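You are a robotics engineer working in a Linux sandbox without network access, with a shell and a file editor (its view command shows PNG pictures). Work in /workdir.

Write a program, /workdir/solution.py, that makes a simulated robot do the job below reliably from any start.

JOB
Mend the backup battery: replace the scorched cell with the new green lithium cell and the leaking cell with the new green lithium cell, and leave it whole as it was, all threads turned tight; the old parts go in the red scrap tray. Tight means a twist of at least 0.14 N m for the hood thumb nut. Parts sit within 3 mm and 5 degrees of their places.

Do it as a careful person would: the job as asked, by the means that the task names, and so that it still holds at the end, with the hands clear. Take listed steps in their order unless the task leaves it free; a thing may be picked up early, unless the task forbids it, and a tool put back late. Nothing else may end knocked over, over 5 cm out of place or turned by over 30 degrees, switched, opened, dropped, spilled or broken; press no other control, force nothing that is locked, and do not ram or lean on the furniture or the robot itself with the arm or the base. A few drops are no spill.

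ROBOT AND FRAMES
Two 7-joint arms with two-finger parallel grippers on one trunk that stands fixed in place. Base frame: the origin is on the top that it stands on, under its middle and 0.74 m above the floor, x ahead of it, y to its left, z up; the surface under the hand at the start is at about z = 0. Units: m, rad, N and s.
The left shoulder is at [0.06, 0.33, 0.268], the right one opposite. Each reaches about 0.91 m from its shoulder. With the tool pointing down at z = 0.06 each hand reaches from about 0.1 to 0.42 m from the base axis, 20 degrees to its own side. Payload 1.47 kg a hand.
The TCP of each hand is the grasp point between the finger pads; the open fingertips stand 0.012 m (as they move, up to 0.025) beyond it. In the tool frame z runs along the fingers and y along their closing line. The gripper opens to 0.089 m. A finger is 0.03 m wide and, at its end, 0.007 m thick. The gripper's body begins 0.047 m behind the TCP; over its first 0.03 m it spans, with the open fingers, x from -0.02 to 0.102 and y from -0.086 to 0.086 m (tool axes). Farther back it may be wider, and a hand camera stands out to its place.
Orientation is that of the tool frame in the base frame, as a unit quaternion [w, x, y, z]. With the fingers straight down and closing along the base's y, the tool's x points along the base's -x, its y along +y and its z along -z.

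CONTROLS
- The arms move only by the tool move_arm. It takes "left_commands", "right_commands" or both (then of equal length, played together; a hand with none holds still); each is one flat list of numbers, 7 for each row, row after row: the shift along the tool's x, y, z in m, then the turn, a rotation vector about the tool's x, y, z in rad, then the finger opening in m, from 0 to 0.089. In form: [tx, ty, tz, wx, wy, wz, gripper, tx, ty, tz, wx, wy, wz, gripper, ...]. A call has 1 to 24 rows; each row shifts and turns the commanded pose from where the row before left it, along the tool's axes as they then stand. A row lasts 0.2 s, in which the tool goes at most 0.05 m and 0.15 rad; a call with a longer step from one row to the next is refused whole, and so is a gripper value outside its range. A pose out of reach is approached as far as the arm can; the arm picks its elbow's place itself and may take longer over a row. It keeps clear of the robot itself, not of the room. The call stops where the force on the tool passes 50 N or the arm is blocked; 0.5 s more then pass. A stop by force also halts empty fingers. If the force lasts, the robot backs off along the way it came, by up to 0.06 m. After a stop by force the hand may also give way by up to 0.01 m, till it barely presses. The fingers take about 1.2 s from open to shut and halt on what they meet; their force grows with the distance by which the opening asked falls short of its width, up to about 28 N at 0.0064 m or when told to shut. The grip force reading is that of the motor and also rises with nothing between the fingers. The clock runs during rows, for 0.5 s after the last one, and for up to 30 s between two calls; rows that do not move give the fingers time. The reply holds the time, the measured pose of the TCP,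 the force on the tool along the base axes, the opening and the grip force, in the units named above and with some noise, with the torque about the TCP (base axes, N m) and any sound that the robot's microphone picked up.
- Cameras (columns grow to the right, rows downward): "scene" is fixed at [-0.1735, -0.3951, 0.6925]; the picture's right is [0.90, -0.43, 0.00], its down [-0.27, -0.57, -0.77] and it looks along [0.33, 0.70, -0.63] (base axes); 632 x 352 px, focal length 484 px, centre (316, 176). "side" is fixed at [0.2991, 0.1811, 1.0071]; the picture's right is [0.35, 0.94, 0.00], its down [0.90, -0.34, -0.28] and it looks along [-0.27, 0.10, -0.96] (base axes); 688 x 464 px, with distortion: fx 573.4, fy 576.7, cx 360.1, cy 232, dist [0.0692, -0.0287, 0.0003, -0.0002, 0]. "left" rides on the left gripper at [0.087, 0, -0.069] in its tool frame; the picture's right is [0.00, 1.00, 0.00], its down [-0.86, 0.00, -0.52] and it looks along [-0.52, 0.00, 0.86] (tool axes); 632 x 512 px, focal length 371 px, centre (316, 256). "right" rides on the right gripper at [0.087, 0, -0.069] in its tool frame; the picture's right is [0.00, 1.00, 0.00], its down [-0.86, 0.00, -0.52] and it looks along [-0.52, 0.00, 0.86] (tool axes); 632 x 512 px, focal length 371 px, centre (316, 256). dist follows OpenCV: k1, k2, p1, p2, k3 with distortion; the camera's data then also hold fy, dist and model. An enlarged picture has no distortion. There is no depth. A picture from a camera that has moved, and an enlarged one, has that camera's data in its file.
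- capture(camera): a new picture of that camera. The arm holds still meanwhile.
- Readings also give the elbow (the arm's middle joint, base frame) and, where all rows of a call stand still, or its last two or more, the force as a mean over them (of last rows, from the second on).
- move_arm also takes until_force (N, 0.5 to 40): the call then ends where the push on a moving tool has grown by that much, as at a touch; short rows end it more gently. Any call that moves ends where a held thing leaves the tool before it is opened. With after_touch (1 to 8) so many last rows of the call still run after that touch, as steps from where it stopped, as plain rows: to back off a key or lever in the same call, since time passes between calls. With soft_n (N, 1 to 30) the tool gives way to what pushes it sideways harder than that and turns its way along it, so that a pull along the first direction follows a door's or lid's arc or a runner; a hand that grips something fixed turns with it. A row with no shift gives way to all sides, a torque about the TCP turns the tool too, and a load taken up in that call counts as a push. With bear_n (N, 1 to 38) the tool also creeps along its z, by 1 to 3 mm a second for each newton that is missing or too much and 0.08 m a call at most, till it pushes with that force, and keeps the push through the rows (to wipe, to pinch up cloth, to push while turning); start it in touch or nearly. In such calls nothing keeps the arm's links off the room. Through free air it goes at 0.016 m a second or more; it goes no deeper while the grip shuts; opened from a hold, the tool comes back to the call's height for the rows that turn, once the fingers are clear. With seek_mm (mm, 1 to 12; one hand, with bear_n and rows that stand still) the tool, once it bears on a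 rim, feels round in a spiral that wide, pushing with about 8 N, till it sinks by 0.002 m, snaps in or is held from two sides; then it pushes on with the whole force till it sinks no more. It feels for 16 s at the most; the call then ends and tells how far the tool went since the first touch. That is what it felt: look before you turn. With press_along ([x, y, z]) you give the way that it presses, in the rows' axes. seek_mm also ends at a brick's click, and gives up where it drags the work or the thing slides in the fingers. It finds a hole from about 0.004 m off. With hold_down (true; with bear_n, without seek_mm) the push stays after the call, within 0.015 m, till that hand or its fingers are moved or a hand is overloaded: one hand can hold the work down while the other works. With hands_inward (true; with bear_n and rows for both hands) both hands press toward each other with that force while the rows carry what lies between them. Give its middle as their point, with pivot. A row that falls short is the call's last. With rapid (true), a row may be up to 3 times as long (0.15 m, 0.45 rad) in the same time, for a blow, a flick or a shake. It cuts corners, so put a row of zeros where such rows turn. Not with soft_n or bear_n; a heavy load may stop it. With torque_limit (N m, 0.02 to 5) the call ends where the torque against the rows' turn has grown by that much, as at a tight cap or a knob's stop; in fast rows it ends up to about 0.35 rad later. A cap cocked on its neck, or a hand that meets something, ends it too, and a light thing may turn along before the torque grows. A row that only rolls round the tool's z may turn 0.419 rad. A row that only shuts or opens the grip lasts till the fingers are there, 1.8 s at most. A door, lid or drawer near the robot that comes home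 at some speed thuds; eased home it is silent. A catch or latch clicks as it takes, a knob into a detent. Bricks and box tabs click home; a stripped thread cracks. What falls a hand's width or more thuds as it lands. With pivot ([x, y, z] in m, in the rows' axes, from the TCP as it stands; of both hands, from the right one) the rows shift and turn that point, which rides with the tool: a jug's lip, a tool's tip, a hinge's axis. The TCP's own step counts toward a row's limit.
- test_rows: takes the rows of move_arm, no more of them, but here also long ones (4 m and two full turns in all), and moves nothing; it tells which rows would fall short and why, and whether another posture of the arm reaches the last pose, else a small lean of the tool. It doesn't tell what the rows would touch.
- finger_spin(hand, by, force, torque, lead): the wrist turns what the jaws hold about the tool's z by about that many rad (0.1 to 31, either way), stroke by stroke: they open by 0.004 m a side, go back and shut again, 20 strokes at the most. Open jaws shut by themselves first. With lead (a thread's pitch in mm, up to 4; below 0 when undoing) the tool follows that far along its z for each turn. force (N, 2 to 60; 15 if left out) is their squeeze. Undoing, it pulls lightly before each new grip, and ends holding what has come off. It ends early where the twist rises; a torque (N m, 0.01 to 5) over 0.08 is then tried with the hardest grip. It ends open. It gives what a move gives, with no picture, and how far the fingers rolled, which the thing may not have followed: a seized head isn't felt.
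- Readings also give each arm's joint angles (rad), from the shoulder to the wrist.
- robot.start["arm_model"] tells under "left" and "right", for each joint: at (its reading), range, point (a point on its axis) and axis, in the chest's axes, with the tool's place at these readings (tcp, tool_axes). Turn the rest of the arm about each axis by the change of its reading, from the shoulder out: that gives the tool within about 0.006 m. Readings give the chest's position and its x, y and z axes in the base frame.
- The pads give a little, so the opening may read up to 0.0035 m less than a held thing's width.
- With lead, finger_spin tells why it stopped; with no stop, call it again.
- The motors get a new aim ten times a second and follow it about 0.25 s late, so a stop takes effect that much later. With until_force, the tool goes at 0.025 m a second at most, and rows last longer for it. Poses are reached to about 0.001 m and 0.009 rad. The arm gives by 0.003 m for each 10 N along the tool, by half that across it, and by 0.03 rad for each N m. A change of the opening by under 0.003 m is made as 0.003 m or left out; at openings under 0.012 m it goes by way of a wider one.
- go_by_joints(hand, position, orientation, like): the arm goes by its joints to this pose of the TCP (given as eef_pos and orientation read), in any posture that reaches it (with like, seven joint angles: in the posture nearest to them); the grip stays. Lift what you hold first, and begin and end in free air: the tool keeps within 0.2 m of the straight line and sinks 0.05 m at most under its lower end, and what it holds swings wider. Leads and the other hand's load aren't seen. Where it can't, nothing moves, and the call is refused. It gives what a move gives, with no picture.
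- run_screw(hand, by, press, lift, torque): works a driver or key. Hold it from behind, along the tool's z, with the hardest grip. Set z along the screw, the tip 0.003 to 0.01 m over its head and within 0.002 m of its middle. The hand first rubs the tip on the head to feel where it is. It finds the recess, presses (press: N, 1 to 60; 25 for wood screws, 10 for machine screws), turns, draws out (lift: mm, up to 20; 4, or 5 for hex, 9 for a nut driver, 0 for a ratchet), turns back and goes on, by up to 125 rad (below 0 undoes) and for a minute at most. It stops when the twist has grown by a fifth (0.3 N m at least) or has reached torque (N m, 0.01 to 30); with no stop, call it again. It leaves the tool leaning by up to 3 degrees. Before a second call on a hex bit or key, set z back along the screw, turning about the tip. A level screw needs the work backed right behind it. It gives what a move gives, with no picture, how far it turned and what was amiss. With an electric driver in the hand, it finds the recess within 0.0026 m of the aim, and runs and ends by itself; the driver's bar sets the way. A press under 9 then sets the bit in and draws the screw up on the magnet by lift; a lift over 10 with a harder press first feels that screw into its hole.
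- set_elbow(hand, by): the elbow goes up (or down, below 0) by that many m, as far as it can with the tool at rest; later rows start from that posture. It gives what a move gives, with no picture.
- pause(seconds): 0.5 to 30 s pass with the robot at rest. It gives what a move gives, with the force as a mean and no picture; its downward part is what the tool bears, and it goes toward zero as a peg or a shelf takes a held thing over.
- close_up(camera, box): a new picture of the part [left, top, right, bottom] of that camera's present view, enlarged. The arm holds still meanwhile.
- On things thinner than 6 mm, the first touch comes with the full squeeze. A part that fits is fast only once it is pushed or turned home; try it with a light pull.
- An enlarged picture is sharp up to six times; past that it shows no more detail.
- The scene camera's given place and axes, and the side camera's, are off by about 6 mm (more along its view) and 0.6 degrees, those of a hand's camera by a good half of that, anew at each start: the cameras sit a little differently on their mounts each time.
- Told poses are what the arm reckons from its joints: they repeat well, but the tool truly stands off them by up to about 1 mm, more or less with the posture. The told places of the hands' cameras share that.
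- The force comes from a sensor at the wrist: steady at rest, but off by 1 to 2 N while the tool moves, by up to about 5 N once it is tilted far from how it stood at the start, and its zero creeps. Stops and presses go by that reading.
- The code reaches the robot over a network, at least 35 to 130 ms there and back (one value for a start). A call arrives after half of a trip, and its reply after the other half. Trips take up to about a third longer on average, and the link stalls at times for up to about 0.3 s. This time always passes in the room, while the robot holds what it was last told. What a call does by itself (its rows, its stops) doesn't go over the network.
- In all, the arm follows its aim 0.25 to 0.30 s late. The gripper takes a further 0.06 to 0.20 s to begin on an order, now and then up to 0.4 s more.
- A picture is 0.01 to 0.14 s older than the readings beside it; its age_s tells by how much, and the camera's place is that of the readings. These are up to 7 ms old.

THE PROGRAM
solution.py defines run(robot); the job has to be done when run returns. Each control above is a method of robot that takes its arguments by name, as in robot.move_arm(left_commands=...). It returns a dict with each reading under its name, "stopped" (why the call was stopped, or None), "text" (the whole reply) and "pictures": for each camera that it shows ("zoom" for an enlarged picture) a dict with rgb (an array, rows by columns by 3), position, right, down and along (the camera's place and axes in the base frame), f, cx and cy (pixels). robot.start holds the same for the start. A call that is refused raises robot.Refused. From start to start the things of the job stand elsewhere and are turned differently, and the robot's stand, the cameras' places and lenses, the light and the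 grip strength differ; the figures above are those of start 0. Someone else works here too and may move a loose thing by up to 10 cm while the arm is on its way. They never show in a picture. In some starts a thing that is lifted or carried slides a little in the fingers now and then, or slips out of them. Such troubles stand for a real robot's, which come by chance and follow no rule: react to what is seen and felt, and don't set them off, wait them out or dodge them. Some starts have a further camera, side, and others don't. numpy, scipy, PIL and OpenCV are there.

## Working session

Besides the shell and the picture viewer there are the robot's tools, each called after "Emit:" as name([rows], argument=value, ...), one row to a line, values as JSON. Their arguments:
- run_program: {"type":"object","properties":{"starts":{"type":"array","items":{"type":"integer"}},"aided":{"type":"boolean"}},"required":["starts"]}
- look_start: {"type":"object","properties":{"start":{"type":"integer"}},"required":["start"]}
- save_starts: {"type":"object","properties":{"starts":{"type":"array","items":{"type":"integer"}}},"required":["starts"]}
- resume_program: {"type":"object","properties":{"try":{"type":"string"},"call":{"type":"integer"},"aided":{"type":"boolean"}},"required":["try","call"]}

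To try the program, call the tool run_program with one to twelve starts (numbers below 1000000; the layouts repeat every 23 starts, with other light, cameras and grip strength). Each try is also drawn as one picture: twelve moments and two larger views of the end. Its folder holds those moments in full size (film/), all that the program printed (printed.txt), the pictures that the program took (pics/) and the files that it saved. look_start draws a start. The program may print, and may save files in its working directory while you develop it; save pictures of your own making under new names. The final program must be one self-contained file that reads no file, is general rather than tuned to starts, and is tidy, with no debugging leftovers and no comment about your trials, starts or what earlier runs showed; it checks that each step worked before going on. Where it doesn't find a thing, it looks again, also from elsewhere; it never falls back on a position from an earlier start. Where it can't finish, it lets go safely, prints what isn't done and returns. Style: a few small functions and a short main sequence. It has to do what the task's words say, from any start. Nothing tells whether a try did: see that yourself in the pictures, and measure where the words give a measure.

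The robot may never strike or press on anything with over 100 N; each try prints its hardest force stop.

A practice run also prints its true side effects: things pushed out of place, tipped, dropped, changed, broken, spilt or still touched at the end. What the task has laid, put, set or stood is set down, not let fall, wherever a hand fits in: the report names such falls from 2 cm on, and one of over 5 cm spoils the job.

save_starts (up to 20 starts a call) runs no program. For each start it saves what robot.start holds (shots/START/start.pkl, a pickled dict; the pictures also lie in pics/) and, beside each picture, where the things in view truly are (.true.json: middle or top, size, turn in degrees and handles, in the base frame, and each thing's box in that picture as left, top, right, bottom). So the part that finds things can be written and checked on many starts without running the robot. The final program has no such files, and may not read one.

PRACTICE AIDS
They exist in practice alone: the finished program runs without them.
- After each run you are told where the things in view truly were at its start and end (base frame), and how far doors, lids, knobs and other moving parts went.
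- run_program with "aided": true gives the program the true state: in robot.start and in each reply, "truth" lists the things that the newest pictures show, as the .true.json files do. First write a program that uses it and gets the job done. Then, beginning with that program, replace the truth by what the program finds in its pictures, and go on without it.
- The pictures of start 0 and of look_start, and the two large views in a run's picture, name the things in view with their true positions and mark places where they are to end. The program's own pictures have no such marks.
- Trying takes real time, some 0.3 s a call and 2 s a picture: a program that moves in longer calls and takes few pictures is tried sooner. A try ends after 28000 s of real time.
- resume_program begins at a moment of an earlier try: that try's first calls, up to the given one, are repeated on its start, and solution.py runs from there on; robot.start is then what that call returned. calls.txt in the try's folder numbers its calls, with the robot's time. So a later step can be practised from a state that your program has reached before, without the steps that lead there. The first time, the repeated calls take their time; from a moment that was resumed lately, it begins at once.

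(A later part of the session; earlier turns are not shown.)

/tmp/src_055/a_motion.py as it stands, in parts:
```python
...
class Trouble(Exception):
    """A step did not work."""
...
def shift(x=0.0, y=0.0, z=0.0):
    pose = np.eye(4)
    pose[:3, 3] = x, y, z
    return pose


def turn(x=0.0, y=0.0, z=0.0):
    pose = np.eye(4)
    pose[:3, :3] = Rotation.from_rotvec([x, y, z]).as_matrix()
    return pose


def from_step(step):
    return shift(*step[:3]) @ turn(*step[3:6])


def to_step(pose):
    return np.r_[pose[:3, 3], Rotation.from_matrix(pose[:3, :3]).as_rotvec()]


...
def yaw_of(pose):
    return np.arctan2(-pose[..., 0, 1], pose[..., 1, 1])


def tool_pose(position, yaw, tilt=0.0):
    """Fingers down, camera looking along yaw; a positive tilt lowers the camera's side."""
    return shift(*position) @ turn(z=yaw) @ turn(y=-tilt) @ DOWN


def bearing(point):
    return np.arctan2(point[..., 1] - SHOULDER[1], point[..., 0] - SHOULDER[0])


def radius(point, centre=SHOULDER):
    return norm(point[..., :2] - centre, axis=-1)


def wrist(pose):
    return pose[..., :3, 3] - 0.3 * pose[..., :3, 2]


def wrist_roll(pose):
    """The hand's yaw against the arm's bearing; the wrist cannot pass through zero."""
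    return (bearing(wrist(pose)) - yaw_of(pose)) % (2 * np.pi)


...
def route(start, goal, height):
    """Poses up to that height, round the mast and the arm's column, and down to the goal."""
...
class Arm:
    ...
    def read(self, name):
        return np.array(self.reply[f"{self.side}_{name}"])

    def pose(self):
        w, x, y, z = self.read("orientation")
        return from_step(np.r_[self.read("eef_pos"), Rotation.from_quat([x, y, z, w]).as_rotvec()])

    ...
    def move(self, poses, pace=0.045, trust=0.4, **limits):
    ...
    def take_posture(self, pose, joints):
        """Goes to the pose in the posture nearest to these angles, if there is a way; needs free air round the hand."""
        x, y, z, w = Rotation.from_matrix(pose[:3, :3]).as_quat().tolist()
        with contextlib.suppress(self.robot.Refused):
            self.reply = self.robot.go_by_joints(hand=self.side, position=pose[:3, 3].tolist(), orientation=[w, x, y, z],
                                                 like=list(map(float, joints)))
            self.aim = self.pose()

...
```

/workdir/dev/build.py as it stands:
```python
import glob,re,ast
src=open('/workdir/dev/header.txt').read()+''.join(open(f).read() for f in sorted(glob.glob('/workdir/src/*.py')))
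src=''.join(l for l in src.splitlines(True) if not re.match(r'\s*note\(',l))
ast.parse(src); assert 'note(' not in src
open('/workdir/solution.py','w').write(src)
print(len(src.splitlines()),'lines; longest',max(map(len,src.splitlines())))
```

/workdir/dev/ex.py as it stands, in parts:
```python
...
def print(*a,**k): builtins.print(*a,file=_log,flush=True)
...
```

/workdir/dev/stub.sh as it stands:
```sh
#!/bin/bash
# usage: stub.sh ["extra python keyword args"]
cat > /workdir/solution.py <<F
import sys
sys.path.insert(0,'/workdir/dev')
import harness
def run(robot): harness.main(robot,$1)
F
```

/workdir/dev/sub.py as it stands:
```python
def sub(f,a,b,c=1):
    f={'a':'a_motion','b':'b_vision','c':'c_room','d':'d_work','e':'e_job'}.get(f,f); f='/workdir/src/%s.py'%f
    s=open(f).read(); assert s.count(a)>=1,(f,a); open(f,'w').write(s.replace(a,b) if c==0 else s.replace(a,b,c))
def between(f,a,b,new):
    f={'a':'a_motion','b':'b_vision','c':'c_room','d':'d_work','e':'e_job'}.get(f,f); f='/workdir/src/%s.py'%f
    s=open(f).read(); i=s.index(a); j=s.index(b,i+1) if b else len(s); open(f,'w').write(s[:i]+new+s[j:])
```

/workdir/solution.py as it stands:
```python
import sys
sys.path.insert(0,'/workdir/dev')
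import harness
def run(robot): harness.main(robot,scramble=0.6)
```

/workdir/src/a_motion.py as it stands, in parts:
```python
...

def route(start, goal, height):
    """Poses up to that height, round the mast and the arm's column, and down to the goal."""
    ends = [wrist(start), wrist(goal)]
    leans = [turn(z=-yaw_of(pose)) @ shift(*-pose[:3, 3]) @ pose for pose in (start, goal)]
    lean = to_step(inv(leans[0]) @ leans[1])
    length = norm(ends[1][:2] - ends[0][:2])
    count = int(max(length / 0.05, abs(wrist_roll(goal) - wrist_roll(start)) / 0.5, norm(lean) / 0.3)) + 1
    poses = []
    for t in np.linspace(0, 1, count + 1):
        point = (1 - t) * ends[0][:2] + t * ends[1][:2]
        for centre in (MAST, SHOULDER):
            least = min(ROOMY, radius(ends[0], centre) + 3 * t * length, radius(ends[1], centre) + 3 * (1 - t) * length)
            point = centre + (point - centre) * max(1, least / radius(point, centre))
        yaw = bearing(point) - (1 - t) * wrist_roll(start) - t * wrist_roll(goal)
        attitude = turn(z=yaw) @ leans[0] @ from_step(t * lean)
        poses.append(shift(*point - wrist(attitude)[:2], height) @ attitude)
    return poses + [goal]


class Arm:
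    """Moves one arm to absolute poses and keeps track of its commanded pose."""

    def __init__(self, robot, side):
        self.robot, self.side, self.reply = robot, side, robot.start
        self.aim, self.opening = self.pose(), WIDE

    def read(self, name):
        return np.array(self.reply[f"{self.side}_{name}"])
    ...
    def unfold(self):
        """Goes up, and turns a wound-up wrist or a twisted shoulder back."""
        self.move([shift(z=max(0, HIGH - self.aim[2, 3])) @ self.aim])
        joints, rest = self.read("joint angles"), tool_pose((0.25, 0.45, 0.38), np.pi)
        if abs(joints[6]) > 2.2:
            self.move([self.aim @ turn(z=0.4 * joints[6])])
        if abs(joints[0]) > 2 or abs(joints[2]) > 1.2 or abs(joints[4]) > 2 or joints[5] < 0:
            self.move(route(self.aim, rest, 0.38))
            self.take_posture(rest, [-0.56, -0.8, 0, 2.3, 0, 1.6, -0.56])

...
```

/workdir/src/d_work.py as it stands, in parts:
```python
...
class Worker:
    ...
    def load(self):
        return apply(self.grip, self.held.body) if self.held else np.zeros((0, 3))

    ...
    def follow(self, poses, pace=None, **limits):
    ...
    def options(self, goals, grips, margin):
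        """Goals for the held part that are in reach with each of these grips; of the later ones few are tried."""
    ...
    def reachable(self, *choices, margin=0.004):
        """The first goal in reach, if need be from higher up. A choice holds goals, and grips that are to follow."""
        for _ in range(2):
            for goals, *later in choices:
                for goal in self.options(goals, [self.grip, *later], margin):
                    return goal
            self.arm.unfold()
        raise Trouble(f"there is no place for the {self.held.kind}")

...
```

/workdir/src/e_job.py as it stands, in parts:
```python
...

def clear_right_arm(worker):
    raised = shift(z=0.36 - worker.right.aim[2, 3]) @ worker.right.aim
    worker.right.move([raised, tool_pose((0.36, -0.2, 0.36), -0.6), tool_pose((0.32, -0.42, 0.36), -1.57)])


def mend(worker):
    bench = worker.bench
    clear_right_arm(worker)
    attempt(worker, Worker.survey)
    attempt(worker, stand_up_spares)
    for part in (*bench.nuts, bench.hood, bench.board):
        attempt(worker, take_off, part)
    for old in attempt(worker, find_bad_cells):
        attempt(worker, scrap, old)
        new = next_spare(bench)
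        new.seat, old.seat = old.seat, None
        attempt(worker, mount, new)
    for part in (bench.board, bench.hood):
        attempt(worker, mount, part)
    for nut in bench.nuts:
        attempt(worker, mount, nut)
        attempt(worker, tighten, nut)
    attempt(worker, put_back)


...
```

```bash
cd /workdir && ls -d runs/*_start22 runs/*_start137 runs/*_start160 runs/*_start3{22,45} 2>/dev/null; for r in $(ls -d runs/0[45]*_start{22,137,160,344,321} 2>/dev/null); do echo == $r; [ -f $r/log.txt ] && awk '/===== stand up spares/{f=1} /===== take off/{f=0} f' $r/log.txt | grep -v -E '^#[0-9]+ (capture|[0-9/]+ set_)' | grep -E "move l [0-9][0-9]|tests failed|confirm|grip|leant" | cut -c1-150 | tail -22; done; grep -l "leant" runs/0[3-5]*/log.txt | head -50
```

```text
runs/019_start22
runs/024_start22
runs/025_start22
runs/044_start137
runs/045_start137
runs/055_start160
== runs/044_start137
   (2 tests failed; last: left hand would fall short: row 4, 5 (row 4: the arm would meet the robot's body; short by 0.026 m and 0.017 rad; no clear p
confirm new cell 0.617 [0.2171 0.3501 0.4759] [0.0974 0.2559 0.0091] -174.260
   (4 tests failed; last: left hand would fall short: row 3 (row 3: the arm would meet the robot's body; short by 0.076 m and 0.0 rad; another posture
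#123 179/266 move l 11 {'until_force': 4} p [0.1572, 0.2621, 0.0306] F [0.4, 0.3, -0.1] Tz 0.05 w 0.0347 J [0.2, -0.5, 0.2, 3.1, 0.3, 0.9, 0.2] 
   grip new cell 0.245 0.305 [16.33 0.80 11.65]
   (4 tests failed; last: left hand would fall short: row 2, 3, 4, 5, 6, 7, 8, 9, 10 (row 2: the arm would meet the robot's body; short by 0.006 m and
#136 187/275 move l 10  p [0.1749, 0.3155, 0.078] F [0.3, 0.4, -0.1] Tz 0.05 w 0.0 J [0.1, -0.7, 0.1, 3.1, 0.0, 1.2, -0.1] STOP stopped in row 5 (left
#143 200/279 move l 20  p [0.2515, 0.5317, 0.3394] F [0.2, -0.1, -0.3] Tz 0.0 w 0.0887 J [-0.8, -0.7, -0.0, 2.3, -0.0, 1.5, 1.1] 
#153 210/283 move l 10  p [0.2944, -0.1381, 0.3397] F [0.1, 0.1, -0.2] Tz 0.0 w 0.0887 J [0.5, 0.2, 0.6, 1.5, -0.1, 1.5, 1.2] 
#157 214/285 move l 10  p [0.3974, 0.0135, 0.3405] F [0.1, 0.1, -0.3] Tz 0.0 w 0.0887 J [0.3, -0.1, 0.4, 1.8, 0.0, 1.4, 0.6] 
#160 217/286 move l 12  p [0.4392, 0.245, 0.3404] F [0.1, -0.1, -0.3] Tz 0.01 w 0.0887 J [0.1, -0.3, 0.1, 2.0, 0.0, 1.4, 0.2] 
#166 224/290 move l 14  p [0.2829, 0.3735, 0.3397] F [0.3, 0.3, -0.5] Tz 0.0 w 0.0887 J [0.3, -0.9, -0.3, 2.4, -0.2, 1.6, -1.3] 
#172 230/293 move l 12  p [0.2626, -0.1151, 0.3398] F [0.0, 0.1, -0.3] Tz -0.02 w 0.0887 J [0.6, 0.0, 0.5, 1.7, -0.0, 1.4, -0.4] 
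confirm battery 0.586 [-0.0145 -0.0803 -0.1128] [0.2778 0.0836 -0.0001] 97.988
confirm tray 0.771 [0.23 -0.66 -1.09] [0.1344 -0.0547 0.0251] 163.484
confirm holder 0.745 [0.05 0.12 -0.81] [0.1977 0.3047 0.0179] -90.256
confirm new cell 0.523 [-0.80 1.30 0.12] [0.2959 0.3514 0.0650] -67.807
confirm new cell 0.491 [0.0000 0.0000 0.0000] [0.0927 0.2563 0.0097] -131.145
   (2 tests failed; last: left hand would fall short: row 12 (row 12: the arm would meet the robot's body; short by 0.294 m and 0.0 rad; no clear post
   (2 tests failed; last: left hand would fall short: row 12 (row 12: the arm would meet the robot's body; short by 0.294 m and 0.0 rad; no clear post
   (8 tests failed; last: left hand would fall short: row 10 (row 10: the arm would meet the robot's body; short by 0.288 m and 0.0 rad; no clear post
   (2 tests failed; last: left hand would fall short: row 12 (row 12: the arm would meet the robot's body; short by 0.294 m and 0.0 rad; no clear post
== runs/045_start137
   (4 tests failed; last: left hand would fall short: row 2, 3 (row 2: the arm would meet the robot's body; short by 0.035 m and 0.244 rad; another po
confirm new cell 0.187 [8.03 -6.24 -1.86] [0.3004 0.3408 0.0069] 5.764
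#158 210/14 move l 18  p [0.25, 0.5274, 0.3407] F [0.2, -0.1, -0.4] Tz 0.01 w 0.0887 J [-0.8, -0.7, -0.0, 2.3, -0.0, 1.5, 1.2] 
#161 213/16 move l 12  p [0.2902, 0.2909, 0.3396] F [-0.3, 0.3, -0.3] Tz 0.0 w 0.0887 J [-0.5, -0.9, 0.4, 2.4, 0.3, 1.7, 1.4] 
#168 221/19 move l 14  p [0.3012, -0.1597, 0.3388] F [0.2, 0.0, -0.3] Tz 0.01 w 0.0887 J [0.6, 0.3, 0.6, 1.4, -0.2, 1.5, 1.1] 
#175 228/23 move l 12  p [0.4571, 0.2552, 0.3401] F [0.0, 0.0, -0.1] Tz 0.0 w 0.0887 J [0.1, -0.3, 0.1, 2.0, 0.0, 1.4, 0.0] 
#178 232/24 move l 14  p [0.3663, 0.5133, 0.3406] F [0.2, -0.2, -0.5] Tz 0.0 w 0.0887 J [-0.1, -0.4, -0.3, 2.1, -0.1, 1.4, -0.3] 
#181 236/26 move l 14  p [0.2882, 0.3518, 0.3401] F [0.1, 0.3, -0.3] Tz -0.01 w 0.0887 J [0.3, -0.9, -0.2, 2.4, -0.2, 1.6, -1.2] 
#184 239/28 move l 12  p [0.2675, 0.1103, 0.3396] F [0.1, 0.1, -0.4] Tz 0.0 w 0.0887 J [0.5, -0.6, 0.2, 2.3, 0.1, 1.5, -0.8] 
#187 243/29 move l 12  p [0.2512, -0.1157, 0.3398] F [0.0, 0.1, -0.4] Tz -0.02 w 0.0887 J [0.6, 0.0, 0.6, 1.7, -0.0, 1.4, -0.2] 
confirm battery 0.578 [-0.0684 -0.0613 0.0677] [0.2777 0.0837 0.0001] 97.913
confirm tray 0.777 [0.54 -0.73 -0.81] [0.1347 -0.0548 0.0253] 163.366
confirm holder 0.738 [-0.15 0.02 -0.74] [0.1975 0.3046 0.0180] -90.324
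confirm new cell 0.184 [7.98 4.20 -2.00] [0.3004 0.3512 0.0068] -5.205
confirm new cell 0.260 [-4.24 6.20 1.98] [0.0929 0.2618 0.0106] -167.488
confirm new cell 0.503 [0.0050 -0.0319 0.0224] [0.2960 0.3514 0.0652] 41.319
confirm new cell 0.493 [0.0001 -0.0002 0.0002] [0.0929 0.2561 0.0100] -131.160
   (4 tests failed; last: left hand would fall short: row 9 (row 9: the arm would meet the robot's body; short by 0.292 m and 0.0 rad; no clear postur
   (4 tests failed; last: left hand would fall short: row 9 (row 9: the arm would meet the robot's body; short by 0.292 m and 0.0 rad; no clear postur
   (9 tests failed; last: left hand would fall short: row 8 (row 8: the arm would meet the robot's body; short by 0.277 m and 0.0 rad; no clear postur
   (4 tests failed; last: left hand would fall short: row 9 (row 9: the arm would meet the robot's body; short by 0.294 m and 0.0 rad; no clear postur
== runs/055_start160
runs/033_start35/log.txt
runs/058_start409/log.txt
runs/058_start413/log.txt
runs/058_start414/log.txt
```

```bash
cd /workdir && grep -n -B3 -A2 "leant" runs/058_start409/log.txt | cut -c1-250 | head -30; grep -n "SCRAMBLED" runs/058_start409/log.txt; grep -h "leant" runs/033_start35/log.txt | cut -c1-250; python3 - <<'E'
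import pickle,glob,numpy as np
J=[];P=[]
for f in glob.glob('shots/*/start.pkl'):
    s=pickle.load(open(f,'rb')); J.append(s['left_joint angles']); P.append(s['left_eef_pos'])
J=np.array(J);P=np.array(P); print(J.min(0),J.max(0),P.min(0),P.max(0)); print(np.sort(J[:,2]).round(1)[-12:])
E
```

```text
187-#236 232/179 move l 1 {'until_force': 4} p [0.2643, 0.477, 0.0406] F [-0.2, -0.3, 0.2] Tz -0.06 w 0.018 J [-0.0, 0.7, 0.3, 2.6, 1.9, -1.1, 0.2] 
188-#237 233/180 move l 2  p [0.2642, 0.477, 0.0408] F [-0.4, -0.6, -0.1] Tz -0.08 w 0.018 J [-0.0, 0.7, 0.3, 2.6, 1.9, -1.1, 0.2] 
189-   arrived [-0.02 0.24 -0.06 -3.57 2.27 3.46]
190:#238 236/181 move l 11 {'until_force': 4} p [0.2639, 0.4774, 0.0288] F [0.2, 0.0, 1.0] Tz -0.03 w 0.018 J [0.0, 0.7, 0.3, 2.6, 1.9, -1.1, 0.3] STOP stopped in row 9 (left hand): the force on the tool changed by as much the left forearm leant on s
191-   lower True 0.018
192-#239 237/182 move l 1  p [0.2639, 0.4774, 0.0288] F [0.1, -0.2, 0.2] Tz -0.03 w 0.034 J [0.0, 0.7, 0.3, 2.6, 1.9, -1.1, 0.3] 
338:SCRAMBLED @1235
#223 340/385 move l 17  p [0.3086, 0.3407, 0.187] F [0.4, 0.9, 6.5] Tz 0.15 w 0.022 J [-0.2, 0.8, -0.1, 1.8, 0.3, 2.5, 0.1]  the left wrist leant on something, up to 8 N
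#667 1018/918 move r 17 {'until_force': 10} p [0.4202, -0.2838, 0.3823] F [2.4, 0.2, 2.7] Tz 0.01 w 0.0889 J [0.5, -1.0, 0.0, 3.1, 1.0, -0.5, -1.0] STOP stopped in row 14 (right hand): the arm was blocked (forearm on someth the right forearm leant on
#669 1021/920 move r 24  p [0.4206, -0.2876, 0.3836] F [2.3, 0.1, 2.6] Tz 0.01 w 0.0889 J [0.5, -1.0, 0.0, 3.1, 0.9, -0.4, -0.9] STOP stopped in row 1 (right hand): the arm was blocked (forearm on somethi the right forearm leant on something, up to 5
[-1.721 -1.131 -0.796  1.838 -0.768  1.199 -2.32 ] [ 1.573 -0.22   0.859  2.52   0.309  1.948  2.826] [0.068  0.2906 0.2633] [0.4634 0.7307 0.3732]
[0.5 0.6 0.6 0.6 0.6 0.6 0.7 0.7 0.7 0.8 0.9 0.9]
```

```bash
cd /workdir && PYTHONPATH=dev python3 - <<'E'
from sub import *
between('a','def route(start, goal, height):','class Arm:','''def route(start, goal, height):
    """Poses up to that height, round the mast and the arm's column, and down to the goal."""
    def keep_off(point, ends, room):
        for centre in (MAST, SHOULDER):
            least = min(room, *(radius(np.array(ends), centre) + 3 * length * np.array([t, 1 - t])))
            point = centre + (point - centre) * max(1, least / radius(point, centre))
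        return point

    wrists, tips = [wrist(start)[:2], wrist(goal)[:2]], [start[:2, 3], goal[:2, 3]]
    leans = [turn(z=-yaw_of(pose)) @ shift(*-pose[:3, 3]) @ pose for pose in (start, goal)]
    lean, length = to_step(inv(leans[0]) @ leans[1]), norm(wrists[1] - wrists[0])
    count = int(max(length / 0.05, abs(wrist_roll(goal) - wrist_roll(start)) / 0.5, norm(lean) / 0.3)) + 1
    poses = []
    for t in np.linspace(0, 1, count + 1):
        point = keep_off((1 - t) * wrists[0] + t * wrists[1], wrists, ROOMY)
        yaw = bearing(point) - (1 - t) * wrist_roll(start) - t * wrist_roll(goal)
        attitude = turn(z=yaw) @ leans[0] @ from_step(t * lean)
        poses.append(shift(*keep_off(point - wrist(attitude)[:2], tips, 0.16), height) @ attitude)
    return poses + [goal]


''')
sub('a','''        """Goes up, and turns a wound-up wrist or a twisted shoulder back."""
        self.move([shift(z=max(0, HIGH - self.aim[2, 3])) @ self.aim])
''','''        """Goes up, away from the shoulder, and turns a wound-up wrist or a twisted shoulder back."""
        point, height = self.aim[:2, 3], self.aim[2, 3]
        outward = (point - SHOULDER) * max(0, 0.18 / radius(point) - 1)
        self.move([shift(z=max(0, 0.17 - height)) @ self.aim, shift(*outward, max(0, HIGH - height)) @ self.aim])
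''')
sub('d','''        """The first goal in reach, if need be from higher up. A choice holds goals, and grips that are to follow."""
        for _ in range(2):
            for goals, *later in choices:
                for goal in self.options(goals, [self.grip, *later], margin):''','''        """The first goal in reach, if need be from higher up. A choice holds goals, and grips that should follow."""
        for look_ahead in (True, True, False):
            for goals, *later in choices:
                for goal in self.options(goals, [self.grip, *later * look_ahead], margin):''')
between('e','def clear_right_arm(worker):','def mend(worker):','''def clear_right_arm(worker):
    """Takes the right hand to the side, with the elbow up so that it stays off the wall."""
    right = worker.right
    right.move([shift(z=0.36 - right.aim[2, 3]) @ right.aim])
    right.take_posture(right.aim, [0.7, 0.1, 0, 1.7, 0, 1.4, -2.3])
    if right.move([tool_pose((0.36, -0.2, 0.36), -0.6), tool_pose((0.32, -0.42, 0.36), -1.57)]):
        raise Trouble("clear the right arm")


''')
E
dev/stub.sh "stop=2"; python3 dev/build.py >/dev/null; python3 -c "
import ast;ast.parse(open('/workdir/solution.py').read())"; dev/stub.sh "stop=2"
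```

```text
(no output)
```

Emit:
run_program(starts=[414,413,436,459,482,15], aided=true)

```text
start 414: the program ran to its end; ended at 106 s after 130 calls; force stops 0; side effects: none; picture: runs/060_start414/film.png
truly, at the start (base frame, m): backup battery base middle [0.161, 0.168, 0.054], turned -100.0 degrees; green lithium cell middle [0.207, 0.379, 0.033], turned 14.0 degrees; green lithium cell middle [0.131, 0.492, 0.033], turned -34.0 degrees; red contact board middle [0.161, 0.168, 0.083], turned -100.0 degrees; grey battery hood middle [0.161, 0.168, 0.082], turned -100.0 degrees; hood thumb nut middle [0.174, 0.241, 0.1], turned -100.0 degrees; hood thumb nut middle [0.148, 0.095, 0.1], turned -100.0 degrees; red scrap tray top [0.232, -0.02, 0.004], turned 86.0 degrees; battery leaflet middle [0.428, 0.209, 0.133], turned -91.0 degrees; blue cloth middle [0.43, 0.525, 0.022], its own corners [[0.35, 0.565, 0.009], [0.375, 0.535, 0.001], [0.477, 0.426, 0.001], [0.423, 0.607, 0.006]], 21% lying open; red scrap tray middle [0.232, -0.02, 0.014], turned -94.0 degrees; teal t-shirt middle [0.479, -0.183, 0.035], its own corners (two of the hem, then the upper outer ends) [[0.56, -0.187, 0.002], [0.484, -0.206, 0.001], [0.463, -0.084, 0.001], [0.54, -0.256, 0.003]], the middle of its top edge [0.387, -0.13, 0.002], 17% lying open; new cell holder middle [0.225, 0.473, 0.01], turned -83.0 degrees; relay box middle [0.228, -0.198, 0.013], turned -90.0 degrees
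truly, at the end (base frame, m): backup battery base middle [0.161, 0.168, 0.054], turned -100.0 degrees; green lithium cell middle [0.207, 0.379, 0.033], turned 14.0 degrees; green lithium cell middle [0.131, 0.492, 0.033], turned -34.0 degrees; red contact board middle [0.161, 0.168, 0.083], turned -100.0 degrees; grey battery hood middle [0.161, 0.168, 0.082], turned -100.0 degrees; hood thumb nut middle [0.174, 0.241, 0.1], turned -100.0 degrees; hood thumb nut middle [0.148, 0.095, 0.1], turned -100.0 degrees; red scrap tray top [0.232, -0.02, 0.004], turned 86.0 degrees; red scrap tray middle [0.232, -0.02, 0.014], turned -94.0 degrees; six pole terminal middle [0.188, 0.302, 0.011], turned -92.0 degrees; purple gel jar middle [0.048, -0.098, 0.023], turned -11.0 degrees; battery leaflet middle [0.428, 0.209, 0.133], turned -91.0 degrees; folded teal t-shirt middle [0.293, -0.411, 0.031], turned -89.0 degrees; relay box middle [0.228, -0.198, 0.013], turned -90.0 degrees; folded teal t-shirt middle [0.301, -0.406, 0.01], turned -91.0 degrees; new cell holder middle [0.225, 0.473, 0.01], turned -83.0 degrees

start 413: the program ran to its end; ended at 233 s after 235 calls; force stops 0; side effects: none; picture: runs/060_start413/film.png
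truly, at the start (base frame, m): backup battery base middle [0.278, 0.083, 0.054], turned -82.0 degrees; green lithium cell middle [0.272, 0.128, 0.043], turned -82.0 degrees; green lithium cell middle [0.13, 0.259, 0.009], turned -84.0 degrees; green lithium cell middle [0.28, 0.068, 0.043], turned -82.0 degrees; green lithium cell middle [0.261, 0.347, 0.009], turned -91.0 degrees; red contact board middle [0.278, 0.083, 0.083], turned -82.0 degrees; grey battery hood middle [0.278, 0.083, 0.082], turned -82.0 degrees; hood thumb nut middle [0.268, 0.157, 0.1], turned -82.0 degrees; hood thumb nut middle [0.288, 0.01, 0.1], turned -82.0 degrees; scorched cell middle [0.276, 0.098, 0.043], turned -82.0 degrees; leaking cell middle [0.284, 0.039, 0.043], turned -82.0 degrees; red scrap tray top [0.135, -0.054, 0.004], turned -16.0 degrees; battery leaflet middle [0.448, 0.048, 0.133], turned -90.0 degrees; blue cloth middle [0.431, 0.425, 0.022], its own corners [[0.35, 0.464, 0.009], [0.375, 0.434, 0.001], [0.477, 0.326, 0.001], [0.423, 0.507, 0.006]], 21% lying open; teal t-shirt middle [0.479, -0.283, 0.035], its own corners (two of the hem, then the upper outer ends) [[0.56, -0.288, 0.002], [0.484, -0.306, 0.001], [0.463, -0.185, 0.001], [0.54, -0.356, 0.003]], the middle of its top edge [0.387, -0.231, 0.002], 17% lying open
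truly, at the end (base frame, m): backup battery base middle [0.278, 0.083, 0.054], turned -82.0 degrees; green lithium cell middle [0.272, 0.128, 0.043], turned -82.0 degrees; green lithium cell middle [0.226, 0.508, 0.033], turned -159.0 degrees; green lithium cell middle [0.28, 0.068, 0.043], turned -82.0 degrees; green lithium cell middle [0.296, 0.327, 0.033], turned 104.0 degrees; red contact board middle [0.278, 0.083, 0.083], turned -82.0 degrees; grey battery hood middle [0.278, 0.083, 0.082], turned -82.0 degrees; hood thumb nut middle [0.268, 0.157, 0.1], turned -82.0 degrees; hood thumb nut middle [0.288, 0.01, 0.1], turned -82.0 degrees; scorched cell middle [0.276, 0.098, 0.043], turned -82.0 degrees; leaking cell middle [0.284, 0.039, 0.043], turned -82.0 degrees; red scrap tray top [0.135, -0.054, 0.004], turned -16.0 degrees; new cell holder middle [0.197, 0.304, 0.01], turned -90.0 degrees; blue cloth middle [0.431, 0.425, 0.022], its own corners [[0.35, 0.464, 0.009], [0.375, 0.434, 0.001], [0.477, 0.326, 0.001], [0.423, 0.507, 0.006]], 21% lying open; six pole terminal middle [0.188, 0.202, 0.011], turned -92.0 degrees; battery leaflet middle [0.448, 0.048, 0.133], turned -90.0 degrees

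start 436: the program ran to its end; ended at 229 s after 217 calls; force stops 0; side effects: none; picture: runs/060_start436/film.png
truly, at the start (base frame, m): backup battery base middle [0.278, 0.083, 0.054], turned -82.0 degrees; green lithium cell middle [0.272, 0.128, 0.043], turned -82.0 degrees; green lithium cell middle [0.13, 0.259, 0.009], turned -84.0 degrees; green lithium cell middle [0.28, 0.069, 0.043], turned -82.0 degrees; green lithium cell middle [0.261, 0.347, 0.009], turned -91.0 degrees; grey battery hood middle [0.278, 0.083, 0.082], turned -82.0 degrees; hood thumb nut middle [0.268, 0.157, 0.1], turned -82.0 degrees; hood thumb nut middle [0.288, 0.01, 0.1], turned -82.0 degrees; scorched cell middle [0.276, 0.098, 0.043], turned -82.0 degrees; leaking cell middle [0.284, 0.039, 0.043], turned -82.0 degrees; red scrap tray top [0.135, -0.054, 0.004], turned -16.0 degrees; battery leaflet middle [0.448, 0.048, 0.133], turned -90.0 degrees; blue cloth middle [0.43, 0.425, 0.022], its own corners [[0.35, 0.465, 0.009], [0.375, 0.435, 0.001], [0.477, 0.326, 0.001], [0.423, 0.507, 0.006]], 21% lying open; teal t-shirt middle [0.479, -0.283, 0.035], its own corners (two of the hem, then the upper outer ends) [[0.56, -0.287, 0.002], [0.484, -0.306, 0.001], [0.463, -0.184, 0.001], [0.54, -0.356, 0.003]], the middle of its top edge [0.387, -0.23, 0.002], 17% lying open; new cell holder middle [0.198, 0.304, 0.01], turned -91.0 degrees; six pole terminal middle [0.188, 0.202, 0.011], turned -92.0 degrees
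truly, at the end (base frame, m): backup battery base middle [0.278, 0.083, 0.054], turned -82.0 degrees; green lithium cell middle [0.272, 0.128, 0.043], turned -82.0 degrees; green lithium cell middle [0.13, 0.259, 0.009], turned -84.0 degrees; green lithium cell middle [0.28, 0.069, 0.043], turned -82.0 degrees; green lithium cell middle [0.297, 0.352, 0.033], turned 125.0 degrees; grey battery hood middle [0.278, 0.083, 0.082], turned -82.0 degrees; hood thumb nut middle [0.268, 0.157, 0.1], turned -82.0 degrees; hood thumb nut middle [0.288, 0.01, 0.1], turned -82.0 degrees; scorched cell middle [0.276, 0.098, 0.043], turned -82.0 degrees; leaking cell middle [0.284, 0.039, 0.043], turned -82.0 degrees; red scrap tray top [0.135, -0.054, 0.004], turned -16.0 degrees; six pole terminal middle [0.188, 0.202, 0.011], turned -92.0 degrees; new cell holder middle [0.197, 0.304, 0.01], turned -90.0 degrees; folded teal t-shirt middle [0.293, -0.511, 0.031], turned -89.0 degrees; folded teal t-shirt middle [0.302, -0.506, 0.01], turned -91.0 degrees; relay box middle [0.228, -0.298, 0.013], turned -90.0 degrees
stand up spares: the new cell is not between the fingers
stand up spares: the arm stopped: out of reach
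stand up spares: the new cell is not between the fingers
stand up spares: the arm stopped: out of reach
stand up spares: the arm stopped: out of reach
stand up spares: the arm stopped: stopped in row 2 (left hand): the arm was blocked (hand on the robot's body)
stand up spares: the arm stopped: stopped in row 2 (left hand): the arm was blocked (hand on the robot's body)
stand up spares: the arm stopped: stopped in row 2 (left hand): the arm was blocked (hand on the robot's body)
Not done: 'stand up spares' and the steps after it.

start 459: the program ran to its end; ended at 224 s after 187 calls; force stops 0; side effects: none; picture: runs/060_start459/film.png
truly, at the start (base frame, m): backup battery base middle [0.278, 0.083, 0.054], turned -82.0 degrees; green lithium cell middle [0.13, 0.259, 0.009], turned -84.0 degrees; green lithium cell middle [0.261, 0.347, 0.009], turned -91.0 degrees; red contact board middle [0.278, 0.083, 0.083], turned -82.0 degrees; grey battery hood middle [0.278, 0.083, 0.082], turned -82.0 degrees; hood thumb nut middle [0.268, 0.157, 0.1], turned -82.0 degrees; hood thumb nut middle [0.288, 0.01, 0.1], turned -82.0 degrees; red scrap tray top [0.135, -0.054, 0.004], turned -16.0 degrees; battery leaflet middle [0.448, 0.048, 0.133], turned -90.0 degrees; blue cloth middle [0.43, 0.425, 0.022], its own corners [[0.35, 0.465, 0.009], [0.375, 0.435, 0.001], [0.477, 0.326, 0.001], [0.423, 0.507, 0.006]], 21% lying open; teal t-shirt middle [0.479, -0.283, 0.035], its own corners (two of the hem, then the upper outer ends) [[0.56, -0.287, 0.002], [0.484, -0.306, 0.001], [0.463, -0.184, 0.001], [0.54, -0.356, 0.003]], the middle of its top edge [0.387, -0.23, 0.002], 17% lying open; new cell holder middle [0.198, 0.304, 0.01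], turned -91.0 degrees; six pole terminal middle [0.188, 0.202, 0.011], turned -92.0 degrees
truly, at the end (base frame, m): backup battery base middle [0.278, 0.083, 0.054], turned -82.0 degrees; green lithium cell middle [0.227, 0.508, 0.033], turned -159.0 degrees; green lithium cell middle [0.296, 0.352, 0.033], turned 128.0 degrees; grey battery hood middle [0.278, 0.083, 0.082], turned -82.0 degrees; hood thumb nut middle [0.268, 0.157, 0.1], turned -82.0 degrees; hood thumb nut middle [0.288, 0.01, 0.1], turned -82.0 degrees; red scrap tray top [0.135, -0.054, 0.004], turned -16.0 degrees; blue cloth middle [0.43, 0.425, 0.022], its own corners [[0.35, 0.465, 0.009], [0.375, 0.435, 0.001], [0.477, 0.326, 0.001], [0.423, 0.507, 0.006]], 21% lying open; new cell holder middle [0.197, 0.304, 0.01], turned -91.0 degrees; six pole terminal middle [0.188, 0.202, 0.011], turned -92.0 degrees; folded teal t-shirt middle [0.293, -0.511, 0.031], turned -89.0 degrees; folded teal t-shirt middle [0.302, -0.506, 0.01], turned -91.0 degrees; black knob middle [0.317, 0.86, 0.015], turned -90.0 degrees; green keycap middle [0.233, 0.869, 0.011], turned -90.0 degrees; yellow keycap middle [0.275, 0.869, 0.011], turned -90.0 degrees; relay box middle [0.228, -0.298, 0.013], turned -90.0 degrees

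start 482: the program ran to its end; ended at 224 s after 184 calls; force stops 0; side effects: none; picture: runs/060_start482/film.png
truly, at the start (base frame, m): backup battery base middle [0.278, 0.083, 0.054], turned -82.0 degrees; green lithium cell middle [0.272, 0.128, 0.043], turned -82.0 degrees; green lithium cell middle [0.13, 0.259, 0.009], turned -84.0 degrees; green lithium cell middle [0.28, 0.069, 0.043], turned -82.0 degrees; green lithium cell middle [0.261, 0.347, 0.009], turned -91.0 degrees; red contact board middle [0.278, 0.083, 0.083], turned -82.0 degrees; grey battery hood middle [0.278, 0.083, 0.082], turned -82.0 degrees; hood thumb nut middle [0.268, 0.157, 0.1], turned -82.0 degrees; hood thumb nut middle [0.288, 0.01, 0.1], turned -82.0 degrees; scorched cell middle [0.276, 0.098, 0.043], turned -82.0 degrees; leaking cell middle [0.284, 0.039, 0.043], turned -82.0 degrees; red scrap tray top [0.135, -0.054, 0.004], turned -16.0 degrees; battery leaflet middle [0.448, 0.048, 0.133], turned -90.0 degrees; blue cloth middle [0.43, 0.425, 0.022], its own corners [[0.35, 0.465, 0.009], [0.375, 0.435, 0.001], [0.477, 0.326, 0.001], [0.423, 0.507, 0.006]], 21% lying open; new cell holder middle [0.198, 0.304, 0.01], turned -91.0 degrees; teal t-shirt middle [0.479, -0.283, 0.035], its own corners (two of the hem, then the upper outer ends) [[0.56, -0.287, 0.002], [0.484, -0.306, 0.001], [0.463, -0.184, 0.001], [0.54, -0.356, 0.003]], the middle of its top edge [0.387, -0.23, 0.002], 17% lying open
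truly, at the end (base frame, m): backup battery base middle [0.278, 0.083, 0.054], turned -82.0 degrees; green lithium cell middle [0.272, 0.128, 0.043], turned -82.0 degrees; green lithium cell middle [0.201, 0.507, 0.033], turned 180.0 degrees; green lithium cell middle [0.28, 0.069, 0.043], turned -82.0 degrees; green lithium cell middle [0.296, 0.352, 0.033], turned 127.0 degrees; red contact board middle [0.278, 0.083, 0.083], turned -82.0 degrees; grey battery hood middle [0.278, 0.083, 0.082], turned -82.0 degrees; hood thumb nut middle [0.268, 0.157, 0.1], turned -82.0 degrees; hood thumb nut middle [0.288, 0.01, 0.1], turned -82.0 degrees; scorched cell middle [0.276, 0.098, 0.043], turned -82.0 degrees; leaking cell middle [0.284, 0.039, 0.043], turned -82.0 degrees; red scrap tray top [0.135, -0.054, 0.004], turned -16.0 degrees; new cell holder middle [0.197, 0.304, 0.01], turned -90.0 degrees; blue cloth middle [0.43, 0.425, 0.022], its own corners [[0.35, 0.465, 0.009], [0.375, 0.435, 0.001], [0.477, 0.326, 0.001], [0.423, 0.507, 0.006]], 21% lying open; six pole terminal middle [0.188, 0.202, 0.011], turned -92.0 degrees; folded teal t-shirt middle [0.293, -0.511, 0.031], turned -89.0 degrees

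start 15: the program ran to its end; ended at 332 s after 267 calls; force stops 0; side effects: none; picture: runs/060_start15/film.png
truly, at the start (base frame, m): backup battery base middle [0.281, 0.09, 0.054], turned -72.0 degrees; green lithium cell middle [0.267, 0.133, 0.043], turned -72.0 degrees; green lithium cell middle [0.15, 0.251, 0.009], turned -79.0 degrees; green lithium cell middle [0.286, 0.076, 0.043], turned -72.0 degrees; green lithium cell middle [0.25, 0.392, 0.009], turned 165.0 degrees; grey battery hood middle [0.281, 0.09, 0.082], turned -72.0 degrees; hood thumb nut middle [0.258, 0.161, 0.1], turned -72.0 degrees; hood thumb nut middle [0.304, 0.02, 0.1], turned -72.0 degrees; scorched cell middle [0.276, 0.105, 0.043], turned -72.0 degrees; leaking cell middle [0.295, 0.047, 0.043], turned -72.0 degrees; red scrap tray top [0.236, -0.091, 0.004], turned 87.0 degrees; battery leaflet middle [0.478, 0.089, 0.133], turned -95.0 degrees; blue cloth middle [0.43, 0.425, 0.022], its own corners [[0.35, 0.465, 0.009], [0.375, 0.435, 0.001], [0.477, 0.326, 0.001], [0.423, 0.507, 0.006]], 21% lying open; teal t-shirt middle [0.479, -0.283, 0.035], its own corners (two of the hem, then the upper outer ends) [[0.56, -0.287, 0.002], [0.484, -0.306, 0.001], [0.463, -0.184, 0.001], [0.54, -0.356, 0.003]], the middle of its top edge [0.387, -0.23, 0.002], 17% lying open; red scrap tray middle [0.236, -0.091, 0.014], turned -93.0 degrees; new cell holder middle [0.216, 0.309, 0.01], turned -96.0 degrees
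truly, at the end (base frame, m): backup battery base middle [0.281, 0.09, 0.054], turned -72.0 degrees; green lithium cell middle [0.267, 0.133, 0.043], turned -72.0 degrees; green lithium cell middle [0.308, 0.314, 0.033], turned -95.0 degrees; green lithium cell middle [0.286, 0.076, 0.043], turned -72.0 degrees; green lithium cell middle [0.248, 0.496, 0.033], turned -6.0 degrees; grey battery hood middle [0.281, 0.09, 0.082], turned -72.0 degrees; hood thumb nut middle [0.258, 0.161, 0.1], turned -72.0 degrees; hood thumb nut middle [0.304, 0.02, 0.1], turned -72.0 degrees; scorched cell middle [0.276, 0.105, 0.043], turned -72.0 degrees; leaking cell middle [0.295, 0.047, 0.043], turned -72.0 degrees; red scrap tray top [0.236, -0.091, 0.004], turned 87.0 degrees; new cell holder middle [0.216, 0.309, 0.01], turned -96.0 degrees; six pole terminal middle [0.188, 0.202, 0.011], turned -92.0 degrees; blue cloth middle [0.43, 0.425, 0.022], its own corners [[0.35, 0.465, 0.009], [0.375, 0.435, 0.001], [0.477, 0.326, 0.001], [0.423, 0.507, 0.006]], 21% lying open; battery leaflet middle [0.478, 0.089, 0.133], turned -95.0 degrees; folded teal t-shirt middle [0.293, -0.511, 0.031], turned -89.0 degrees
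stand up spares: the new cell is not between the fingers
```

```bash
cd /workdir && awk '/===== stand up spares 0/{f=1} f' runs/060_start436/log.txt | grep -v -E '^#[0-9]+ (capture|[0-9/]+ set_)' | grep -v -E "p \[[-0-9.]*, [-0-9.]*, 0.3[34][0-9]*\].* w 0.088" | grep -v -E "^confirm (batt|tray|hold)" | sed 's/stopped in row/row/; s/(left hand): //' | tail -n +28 | cut -c1-235; grep -h between runs/060_start{413,459,482,15}/log.txt | tr '\n' ' '
```

```text
#99 126/146 move l 1  p [0.2881, 0.3722, 0.0454] F [3.0, 0.3, -1.2] Tz -0.36 w 0.0349 J [1.4, -0.3, -2.4, 2.7, 0.8, 1.1, -2.9] 
#100 128/148 move l 5 {'until_force': 12} p [0.2877, 0.3719, 0.0855] F [3.2, 0.1, -1.5] Tz -0.39 w 0.0349 J [1.3, -0.1, -2.3, 2.8, 0.8, 1.3, -2.8] 
confirm new cell 0.358 [0.60 -1.28 -0.42] [0.2968 0.3508 0.0646] -67.960
#103 129/149 move l 1  p [0.2878, 0.372, 0.0854] F [3.1, 0.2, -1.3] Tz -0.38 w 0.0349 J [1.3, -0.1, -2.3, 2.8, 0.8, 1.3, -2.8] 
   (4 tests failed; last: left hand would fall short: row 9, 10 (row 9: the arm would meet the robot's body; short by 0.009 m and 0.017 rad; another posture of the arm reaches the last p)
#109 131/151 move l 1  p [0.2878, 0.372, 0.0854] F [3.2, 0.2, -1.4] Tz -0.38 w 0.0349 J [1.3, -0.1, -2.3, 2.8, 0.8, 1.3, -2.8] 
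#111 136/155 move l 21  p [0.1634, 0.2134, 0.0803] F [0.2, 0.7, 0.8] Tz 0.07 w 0.0349 J [-0.1, -0.7, 0.7, 3.0, 0.7, 1.3, 0.1] 
   (3 tests failed; last: left hand would fall short: row 4, 5 (row 4: the arm would meet the robot's body; short by 0.012 m and 0.0 rad; no clear posture reaches the last pose from here)
#118 139/158 move l 4  p [0.1635, 0.2129, 0.1403] F [-0.3, 0.3, 0.5] Tz 0.04 w 0.0349 J [0.2, -0.8, 0.3, 2.9, 0.4, 1.4, 0.3] 
polarity 0.460 0.303
confirm new cell 0.610 [-0.1998 0.5336 0.0909] [0.0974 0.2563 0.0090] -174.023
   (4 tests failed; last: left hand would fall short: row 3 (row 3: the arm would meet the robot's body; short by 0.076 m and 0.0 rad; another posture of the arm reaches the last pose))
#125 141/160 move l 1  p [0.1634, 0.2129, 0.1402] F [-0.1, 0.3, 0.8] Tz 0.03 w 0.0349 J [0.2, -0.8, 0.3, 2.9, 0.4, 1.4, 0.3] 
#127 142/160 move l 3  p [0.1565, 0.2622, 0.1401] F [-0.1, 0.6, 0.6] Tz 0.06 w 0.0349 J [0.1, -0.9, 0.2, 3.0, 0.3, 1.5, 0.2] 
#128 147/162 move l 11 {'until_force': 4} p [0.1578, 0.2632, 0.0308] F [0.0, 0.8, 0.8] Tz 0.06 w 0.0349 J [0.1, -0.5, 0.2, 3.1, 0.4, 0.9, 0.1] 
#129 148/163 move l 2  p [0.1578, 0.2633, 0.0309] F [-0.2, 0.6, 0.8] Tz 0.04 w 0.0349 J [0.1, -0.5, 0.2, 3.1, 0.4, 0.9, 0.1] 
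   arrived [0.50 -0.63 0.18 -1.17 -2.39 -0.05]
   between 0.296
TROUBLE the new cell is not between the fingers 
===== stand up spares 1 @130
#131 150/164 move l 1  p [0.158, 0.2632, 0.0309] F [-0.1, 0.6, 0.6] Tz 0.06 w 0.0509 J [0.1, -0.5, 0.3, 3.1, 0.4, 0.9, 0.1] 
#132 151/165 move l 4 {'until_force': 12} p [0.1584, 0.2629, 0.0446] F [0.1, 0.8, 0.4] Tz 0.06 w 0.0509 J [0.1, -0.6, 0.2, 3.1, 0.4, 1.0, 0.2]  left hand out of reach, approached as far as the arm can: row 2 (row 2: the arm would meet 
TROUBLE the arm stopped: out of reach 
===== stand up spares 2 @132
#133 152/165 move l 1  p [0.1586, 0.2628, 0.0445] F [0.3, 0.1, 0.5] Tz 0.04 w 0.0669 J [0.1, -0.6, 0.2, 3.1, 0.4, 1.0, 0.2] 
#134 154/166 move l 5 {'until_force': 12} p [0.1578, 0.2621, 0.0848] F [1.4, 0.2, -0.2] Tz 0.0 w 0.0666 J [0.1, -0.8, 0.2, 3.1, 0.3, 1.3, 0.2] 
#135 155/166 move l 1  p [0.1578, 0.2625, 0.0847] F [1.9, -0.8, -0.4] Tz 0.04 w 0.0883 J [0.1, -0.8, 0.2, 3.1, 0.3, 1.3, 0.2] 
confirm new cell 0.540 [-0.51 1.30 0.52] [0.2963 0.3521 0.0651] -67.960
polarity 0.426 0.209
confirm new cell 0.561 [-0.0812 -0.5602 -0.3297] [0.0973 0.2558 0.0087] -173.533
#170 195/201 move l 1  p [0.2583, -0.1075, 0.3396] F [-0.3, -0.1, -0.1] Tz 0.02 w 0.0339 J [0.6, 0.0, 0.5, 1.7, -0.0, 1.4, -0.5] 
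   (4 tests failed; last: left hand would fall short: row 10 (row 10: the arm would meet the robot's body; short by 0.076 m and 0.0 rad; another posture of the arm reaches the last pose))
#176 196/205 move l 1  p [0.2583, -0.1075, 0.3396] F [0.1, 0.0, 0.1] Tz 0.02 w 0.0339 J [0.6, 0.0, 0.5, 1.7, -0.0, 1.4, -0.5] 
#178 197/206 move l 1  p [0.2583, -0.1075, 0.3396] F [-0.4, 0.0, 0.0] Tz 0.02 w 0.0339 J [0.6, 0.0, 0.5, 1.7, -0.0, 1.4, -0.5] 
   (4 tests failed; last: left hand would fall short: row 10 (row 10: the arm would meet the robot's body; short by 0.076 m and 0.0 rad; another posture of the arm reaches the last pose))
#184 199/208 move l 1  p [0.2583, -0.1075, 0.3396] F [-0.5, -0.2, -0.2] Tz 0.02 w 0.0339 J [0.6, 0.0, 0.5, 1.7, -0.0, 1.4, -0.5] 
#186 204/212 move l 23  p [0.1612, 0.2134, 0.081] F [-0.3, 0.6, 0.5] Tz 0.07 w 0.0339 J [0.2, -0.6, 0.4, 3.0, 0.5, 1.2, 0.3] 
   (3 tests failed; last: left hand would fall short: row 4, 5 (row 4: the arm would meet the robot's body; short by 0.013 m and 0.0 rad; no clear posture reaches the last pose from here)
#192 206/215 move l 4  p [0.1629, 0.2125, 0.1408] F [0.2, 0.6, 0.2] Tz 0.06 w 0.0339 J [0.2, -0.8, 0.3, 2.9, 0.4, 1.4, 0.3] 
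polarity 0.462 0.305
confirm new cell 0.616 [-0.74 0.23 -0.55] [0.0965 0.2560 0.0081] -173.544
   (4 tests failed; last: left hand would fall short: row 4 (row 4: the arm would meet the robot's body; short by 0.109 m and 0.0 rad; no clear posture reaches the last pose from here))
#199 207/218 move l 1  p [0.1628, 0.2126, 0.1408] F [0.0, 0.8, 0.7] Tz 0.07 w 0.0339 J [0.2, -0.8, 0.3, 2.9, 0.4, 1.4, 0.3] 
#201 209/219 move l 4  p [0.1552, 0.2628, 0.1411] F [0.1, 0.8, 0.5] Tz 0.06 w 0.0339 J [0.1, -0.9, 0.2, 3.0, 0.3, 1.5, 0.2] 
#202 214/223 move l 11 {'until_force': 4} p [0.1565, 0.2629, 0.0311] F [0.0, 0.8, 0.9] Tz 0.08 w 0.0339 J [0.1, -0.5, 0.3, 3.1, 0.4, 0.9, 0.1] 
#203 215/223 move l 2  p [0.1564, 0.2629, 0.0312] F [0.0, 0.6, 0.8] Tz 0.07 w 0.0339 J [0.1, -0.5, 0.3, 3.1, 0.4, 0.9, 0.1] 
   arrived [-0.15 -0.12 0.16 1.09 -2.32 1.67]
   between 0.289
TROUBLE the new cell is not between the fingers 
===== stand up spares 3 @204
#205 216/225 move l 1  p [0.1564, 0.2629, 0.0312] F [0.0, 0.9, 0.9] Tz 0.08 w 0.0499 J [0.1, -0.5, 0.3, 3.1, 0.4, 0.9, 0.1] 
#206 217/226 move l 4 {'until_force': 12} p [0.1564, 0.263, 0.0407] F [-0.5, 0.6, 0.4] Tz 0.06 w 0.0499 J [0.1, -0.5, 0.3, 3.1, 0.4, 1.0, 0.2]  left hand out of reach, approached as far as the arm can: row 2 (row 2: the arm would meet 
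TROUBLE the arm stopped: out of reach 
===== stand up spares 4 @206
#207 219/227 move l 1  p [0.1565, 0.2629, 0.0406] F [-0.3, 0.6, 0.4] Tz 0.05 w 0.0659 J [0.1, -0.5, 0.3, 3.1, 0.4, 1.0, 0.2] 
#208 219/228 move l 5 {'until_force': 12} p [0.1565, 0.263, 0.0406] F [0.0, 0.5, 0.3] Tz 0.05 w 0.0659 J [0.1, -0.5, 0.3, 3.1, 0.4, 1.0, 0.2]  left hand out of reach, approached as far as the arm can: row 1 (row 1: the arm would meet t
TROUBLE the arm stopped: out of reach 
===== stand up spares 5 @208
#209 221/229 move l 1  p [0.1573, 0.2623, 0.0416] F [2.1, -1.3, -0.7] Tz 0.02 w 0.0819 J [0.1, -0.6, 0.3, 3.1, 0.4, 1.0, 0.2] 
#210 222/229 move l 5 {'until_force': 12} p [0.1579, 0.262, 0.0422] F [1.7, 0.0, 1.2] Tz 0.05 w 0.0826 J [0.1, -0.6, 0.3, 3.1, 0.4, 1.0, 0.2] STOP row 2 the arm was blocked (hand on the robot's left hand out of reach, approached as far
TROUBLE the arm stopped: row 2 the arm was blocked (hand on the robot's body) 
===== stand up spares 6 @210
#211 222/230 move l 1  p [0.1576, 0.2624, 0.0421] F [1.9, -0.9, 0.0] Tz 0.02 w 0.089 J [0.1, -0.6, 0.3, 3.1, 0.4, 1.0, 0.2]  stops so far: 1
#212 224/231 move l 4 {'until_force': 12} p [0.1583, 0.2621, 0.0458] F [1.4, -0.1, 1.6] Tz 0.02 w 0.0893 J [0.1, -0.6, 0.3, 3.1, 0.4, 1.0, 0.2] STOP row 2 the arm was blocked (hand on the robot's stops so far: 2
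TROUBLE the arm stopped: row 2 the arm was blocked (hand on the robot's body) 
===== stand up spares 7 @212
#213 224/231 move l 1  p [0.1584, 0.262, 0.0458] F [1.2, -0.1, 1.5] Tz 0.04 w 0.0893 J [0.1, -0.6, 0.3, 3.1, 0.4, 1.0, 0.2]  stops so far: 2
#214 225/232 move l 5 {'until_force': 12} p [0.1594, 0.2621, 0.0521] F [1.1, -0.2, 1.2] Tz 0.03 w 0.0893 J [0.1, -0.6, 0.2, 3.1, 0.4, 1.1, 0.2] STOP row 2 the arm was blocked (hand on the robot's stops so far: 3
TROUBLE the arm stopped: row 2 the arm was blocked (hand on the robot's body) 
#215 226/233 move l 1  p [0.1594, 0.262, 0.0522] F [1.3, -0.1, 1.0] Tz 0.04 w 0.0893 J [0.1, -0.6, 0.2, 3.1, 0.4, 1.1, 0.2]  stops so far: 3
#216 227/234 move l 4 {'until_force': 12} p [0.1599, 0.2618, 0.0585] F [1.0, 0.0, 1.2] Tz 0.04 w 0.089 J [0.1, -0.6, 0.2, 3.1, 0.3, 1.1, 0.2] STOP row 2 the arm was blocked (hand on the robot's stops so far: 4
#217 229/235 move l 7  p [0.1592, 0.2621, 0.3396] F [-0.2, 1.0, 0.7] Tz 0.08 w 0.089 J [0.1, -0.9, 0.1, 2.4, 0.2, 2.1, 0.3]  stops so far: 4
   between 0.312    between 0.676    between 0.644    between 0.621    between 0.340    between 0.669    between 0.649    between 0.326    between 0.603    between 0.079 TROUBLE the new cell is not between the fingers     between 0.654    between 0.692    between 0.361    between 0.668 
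```

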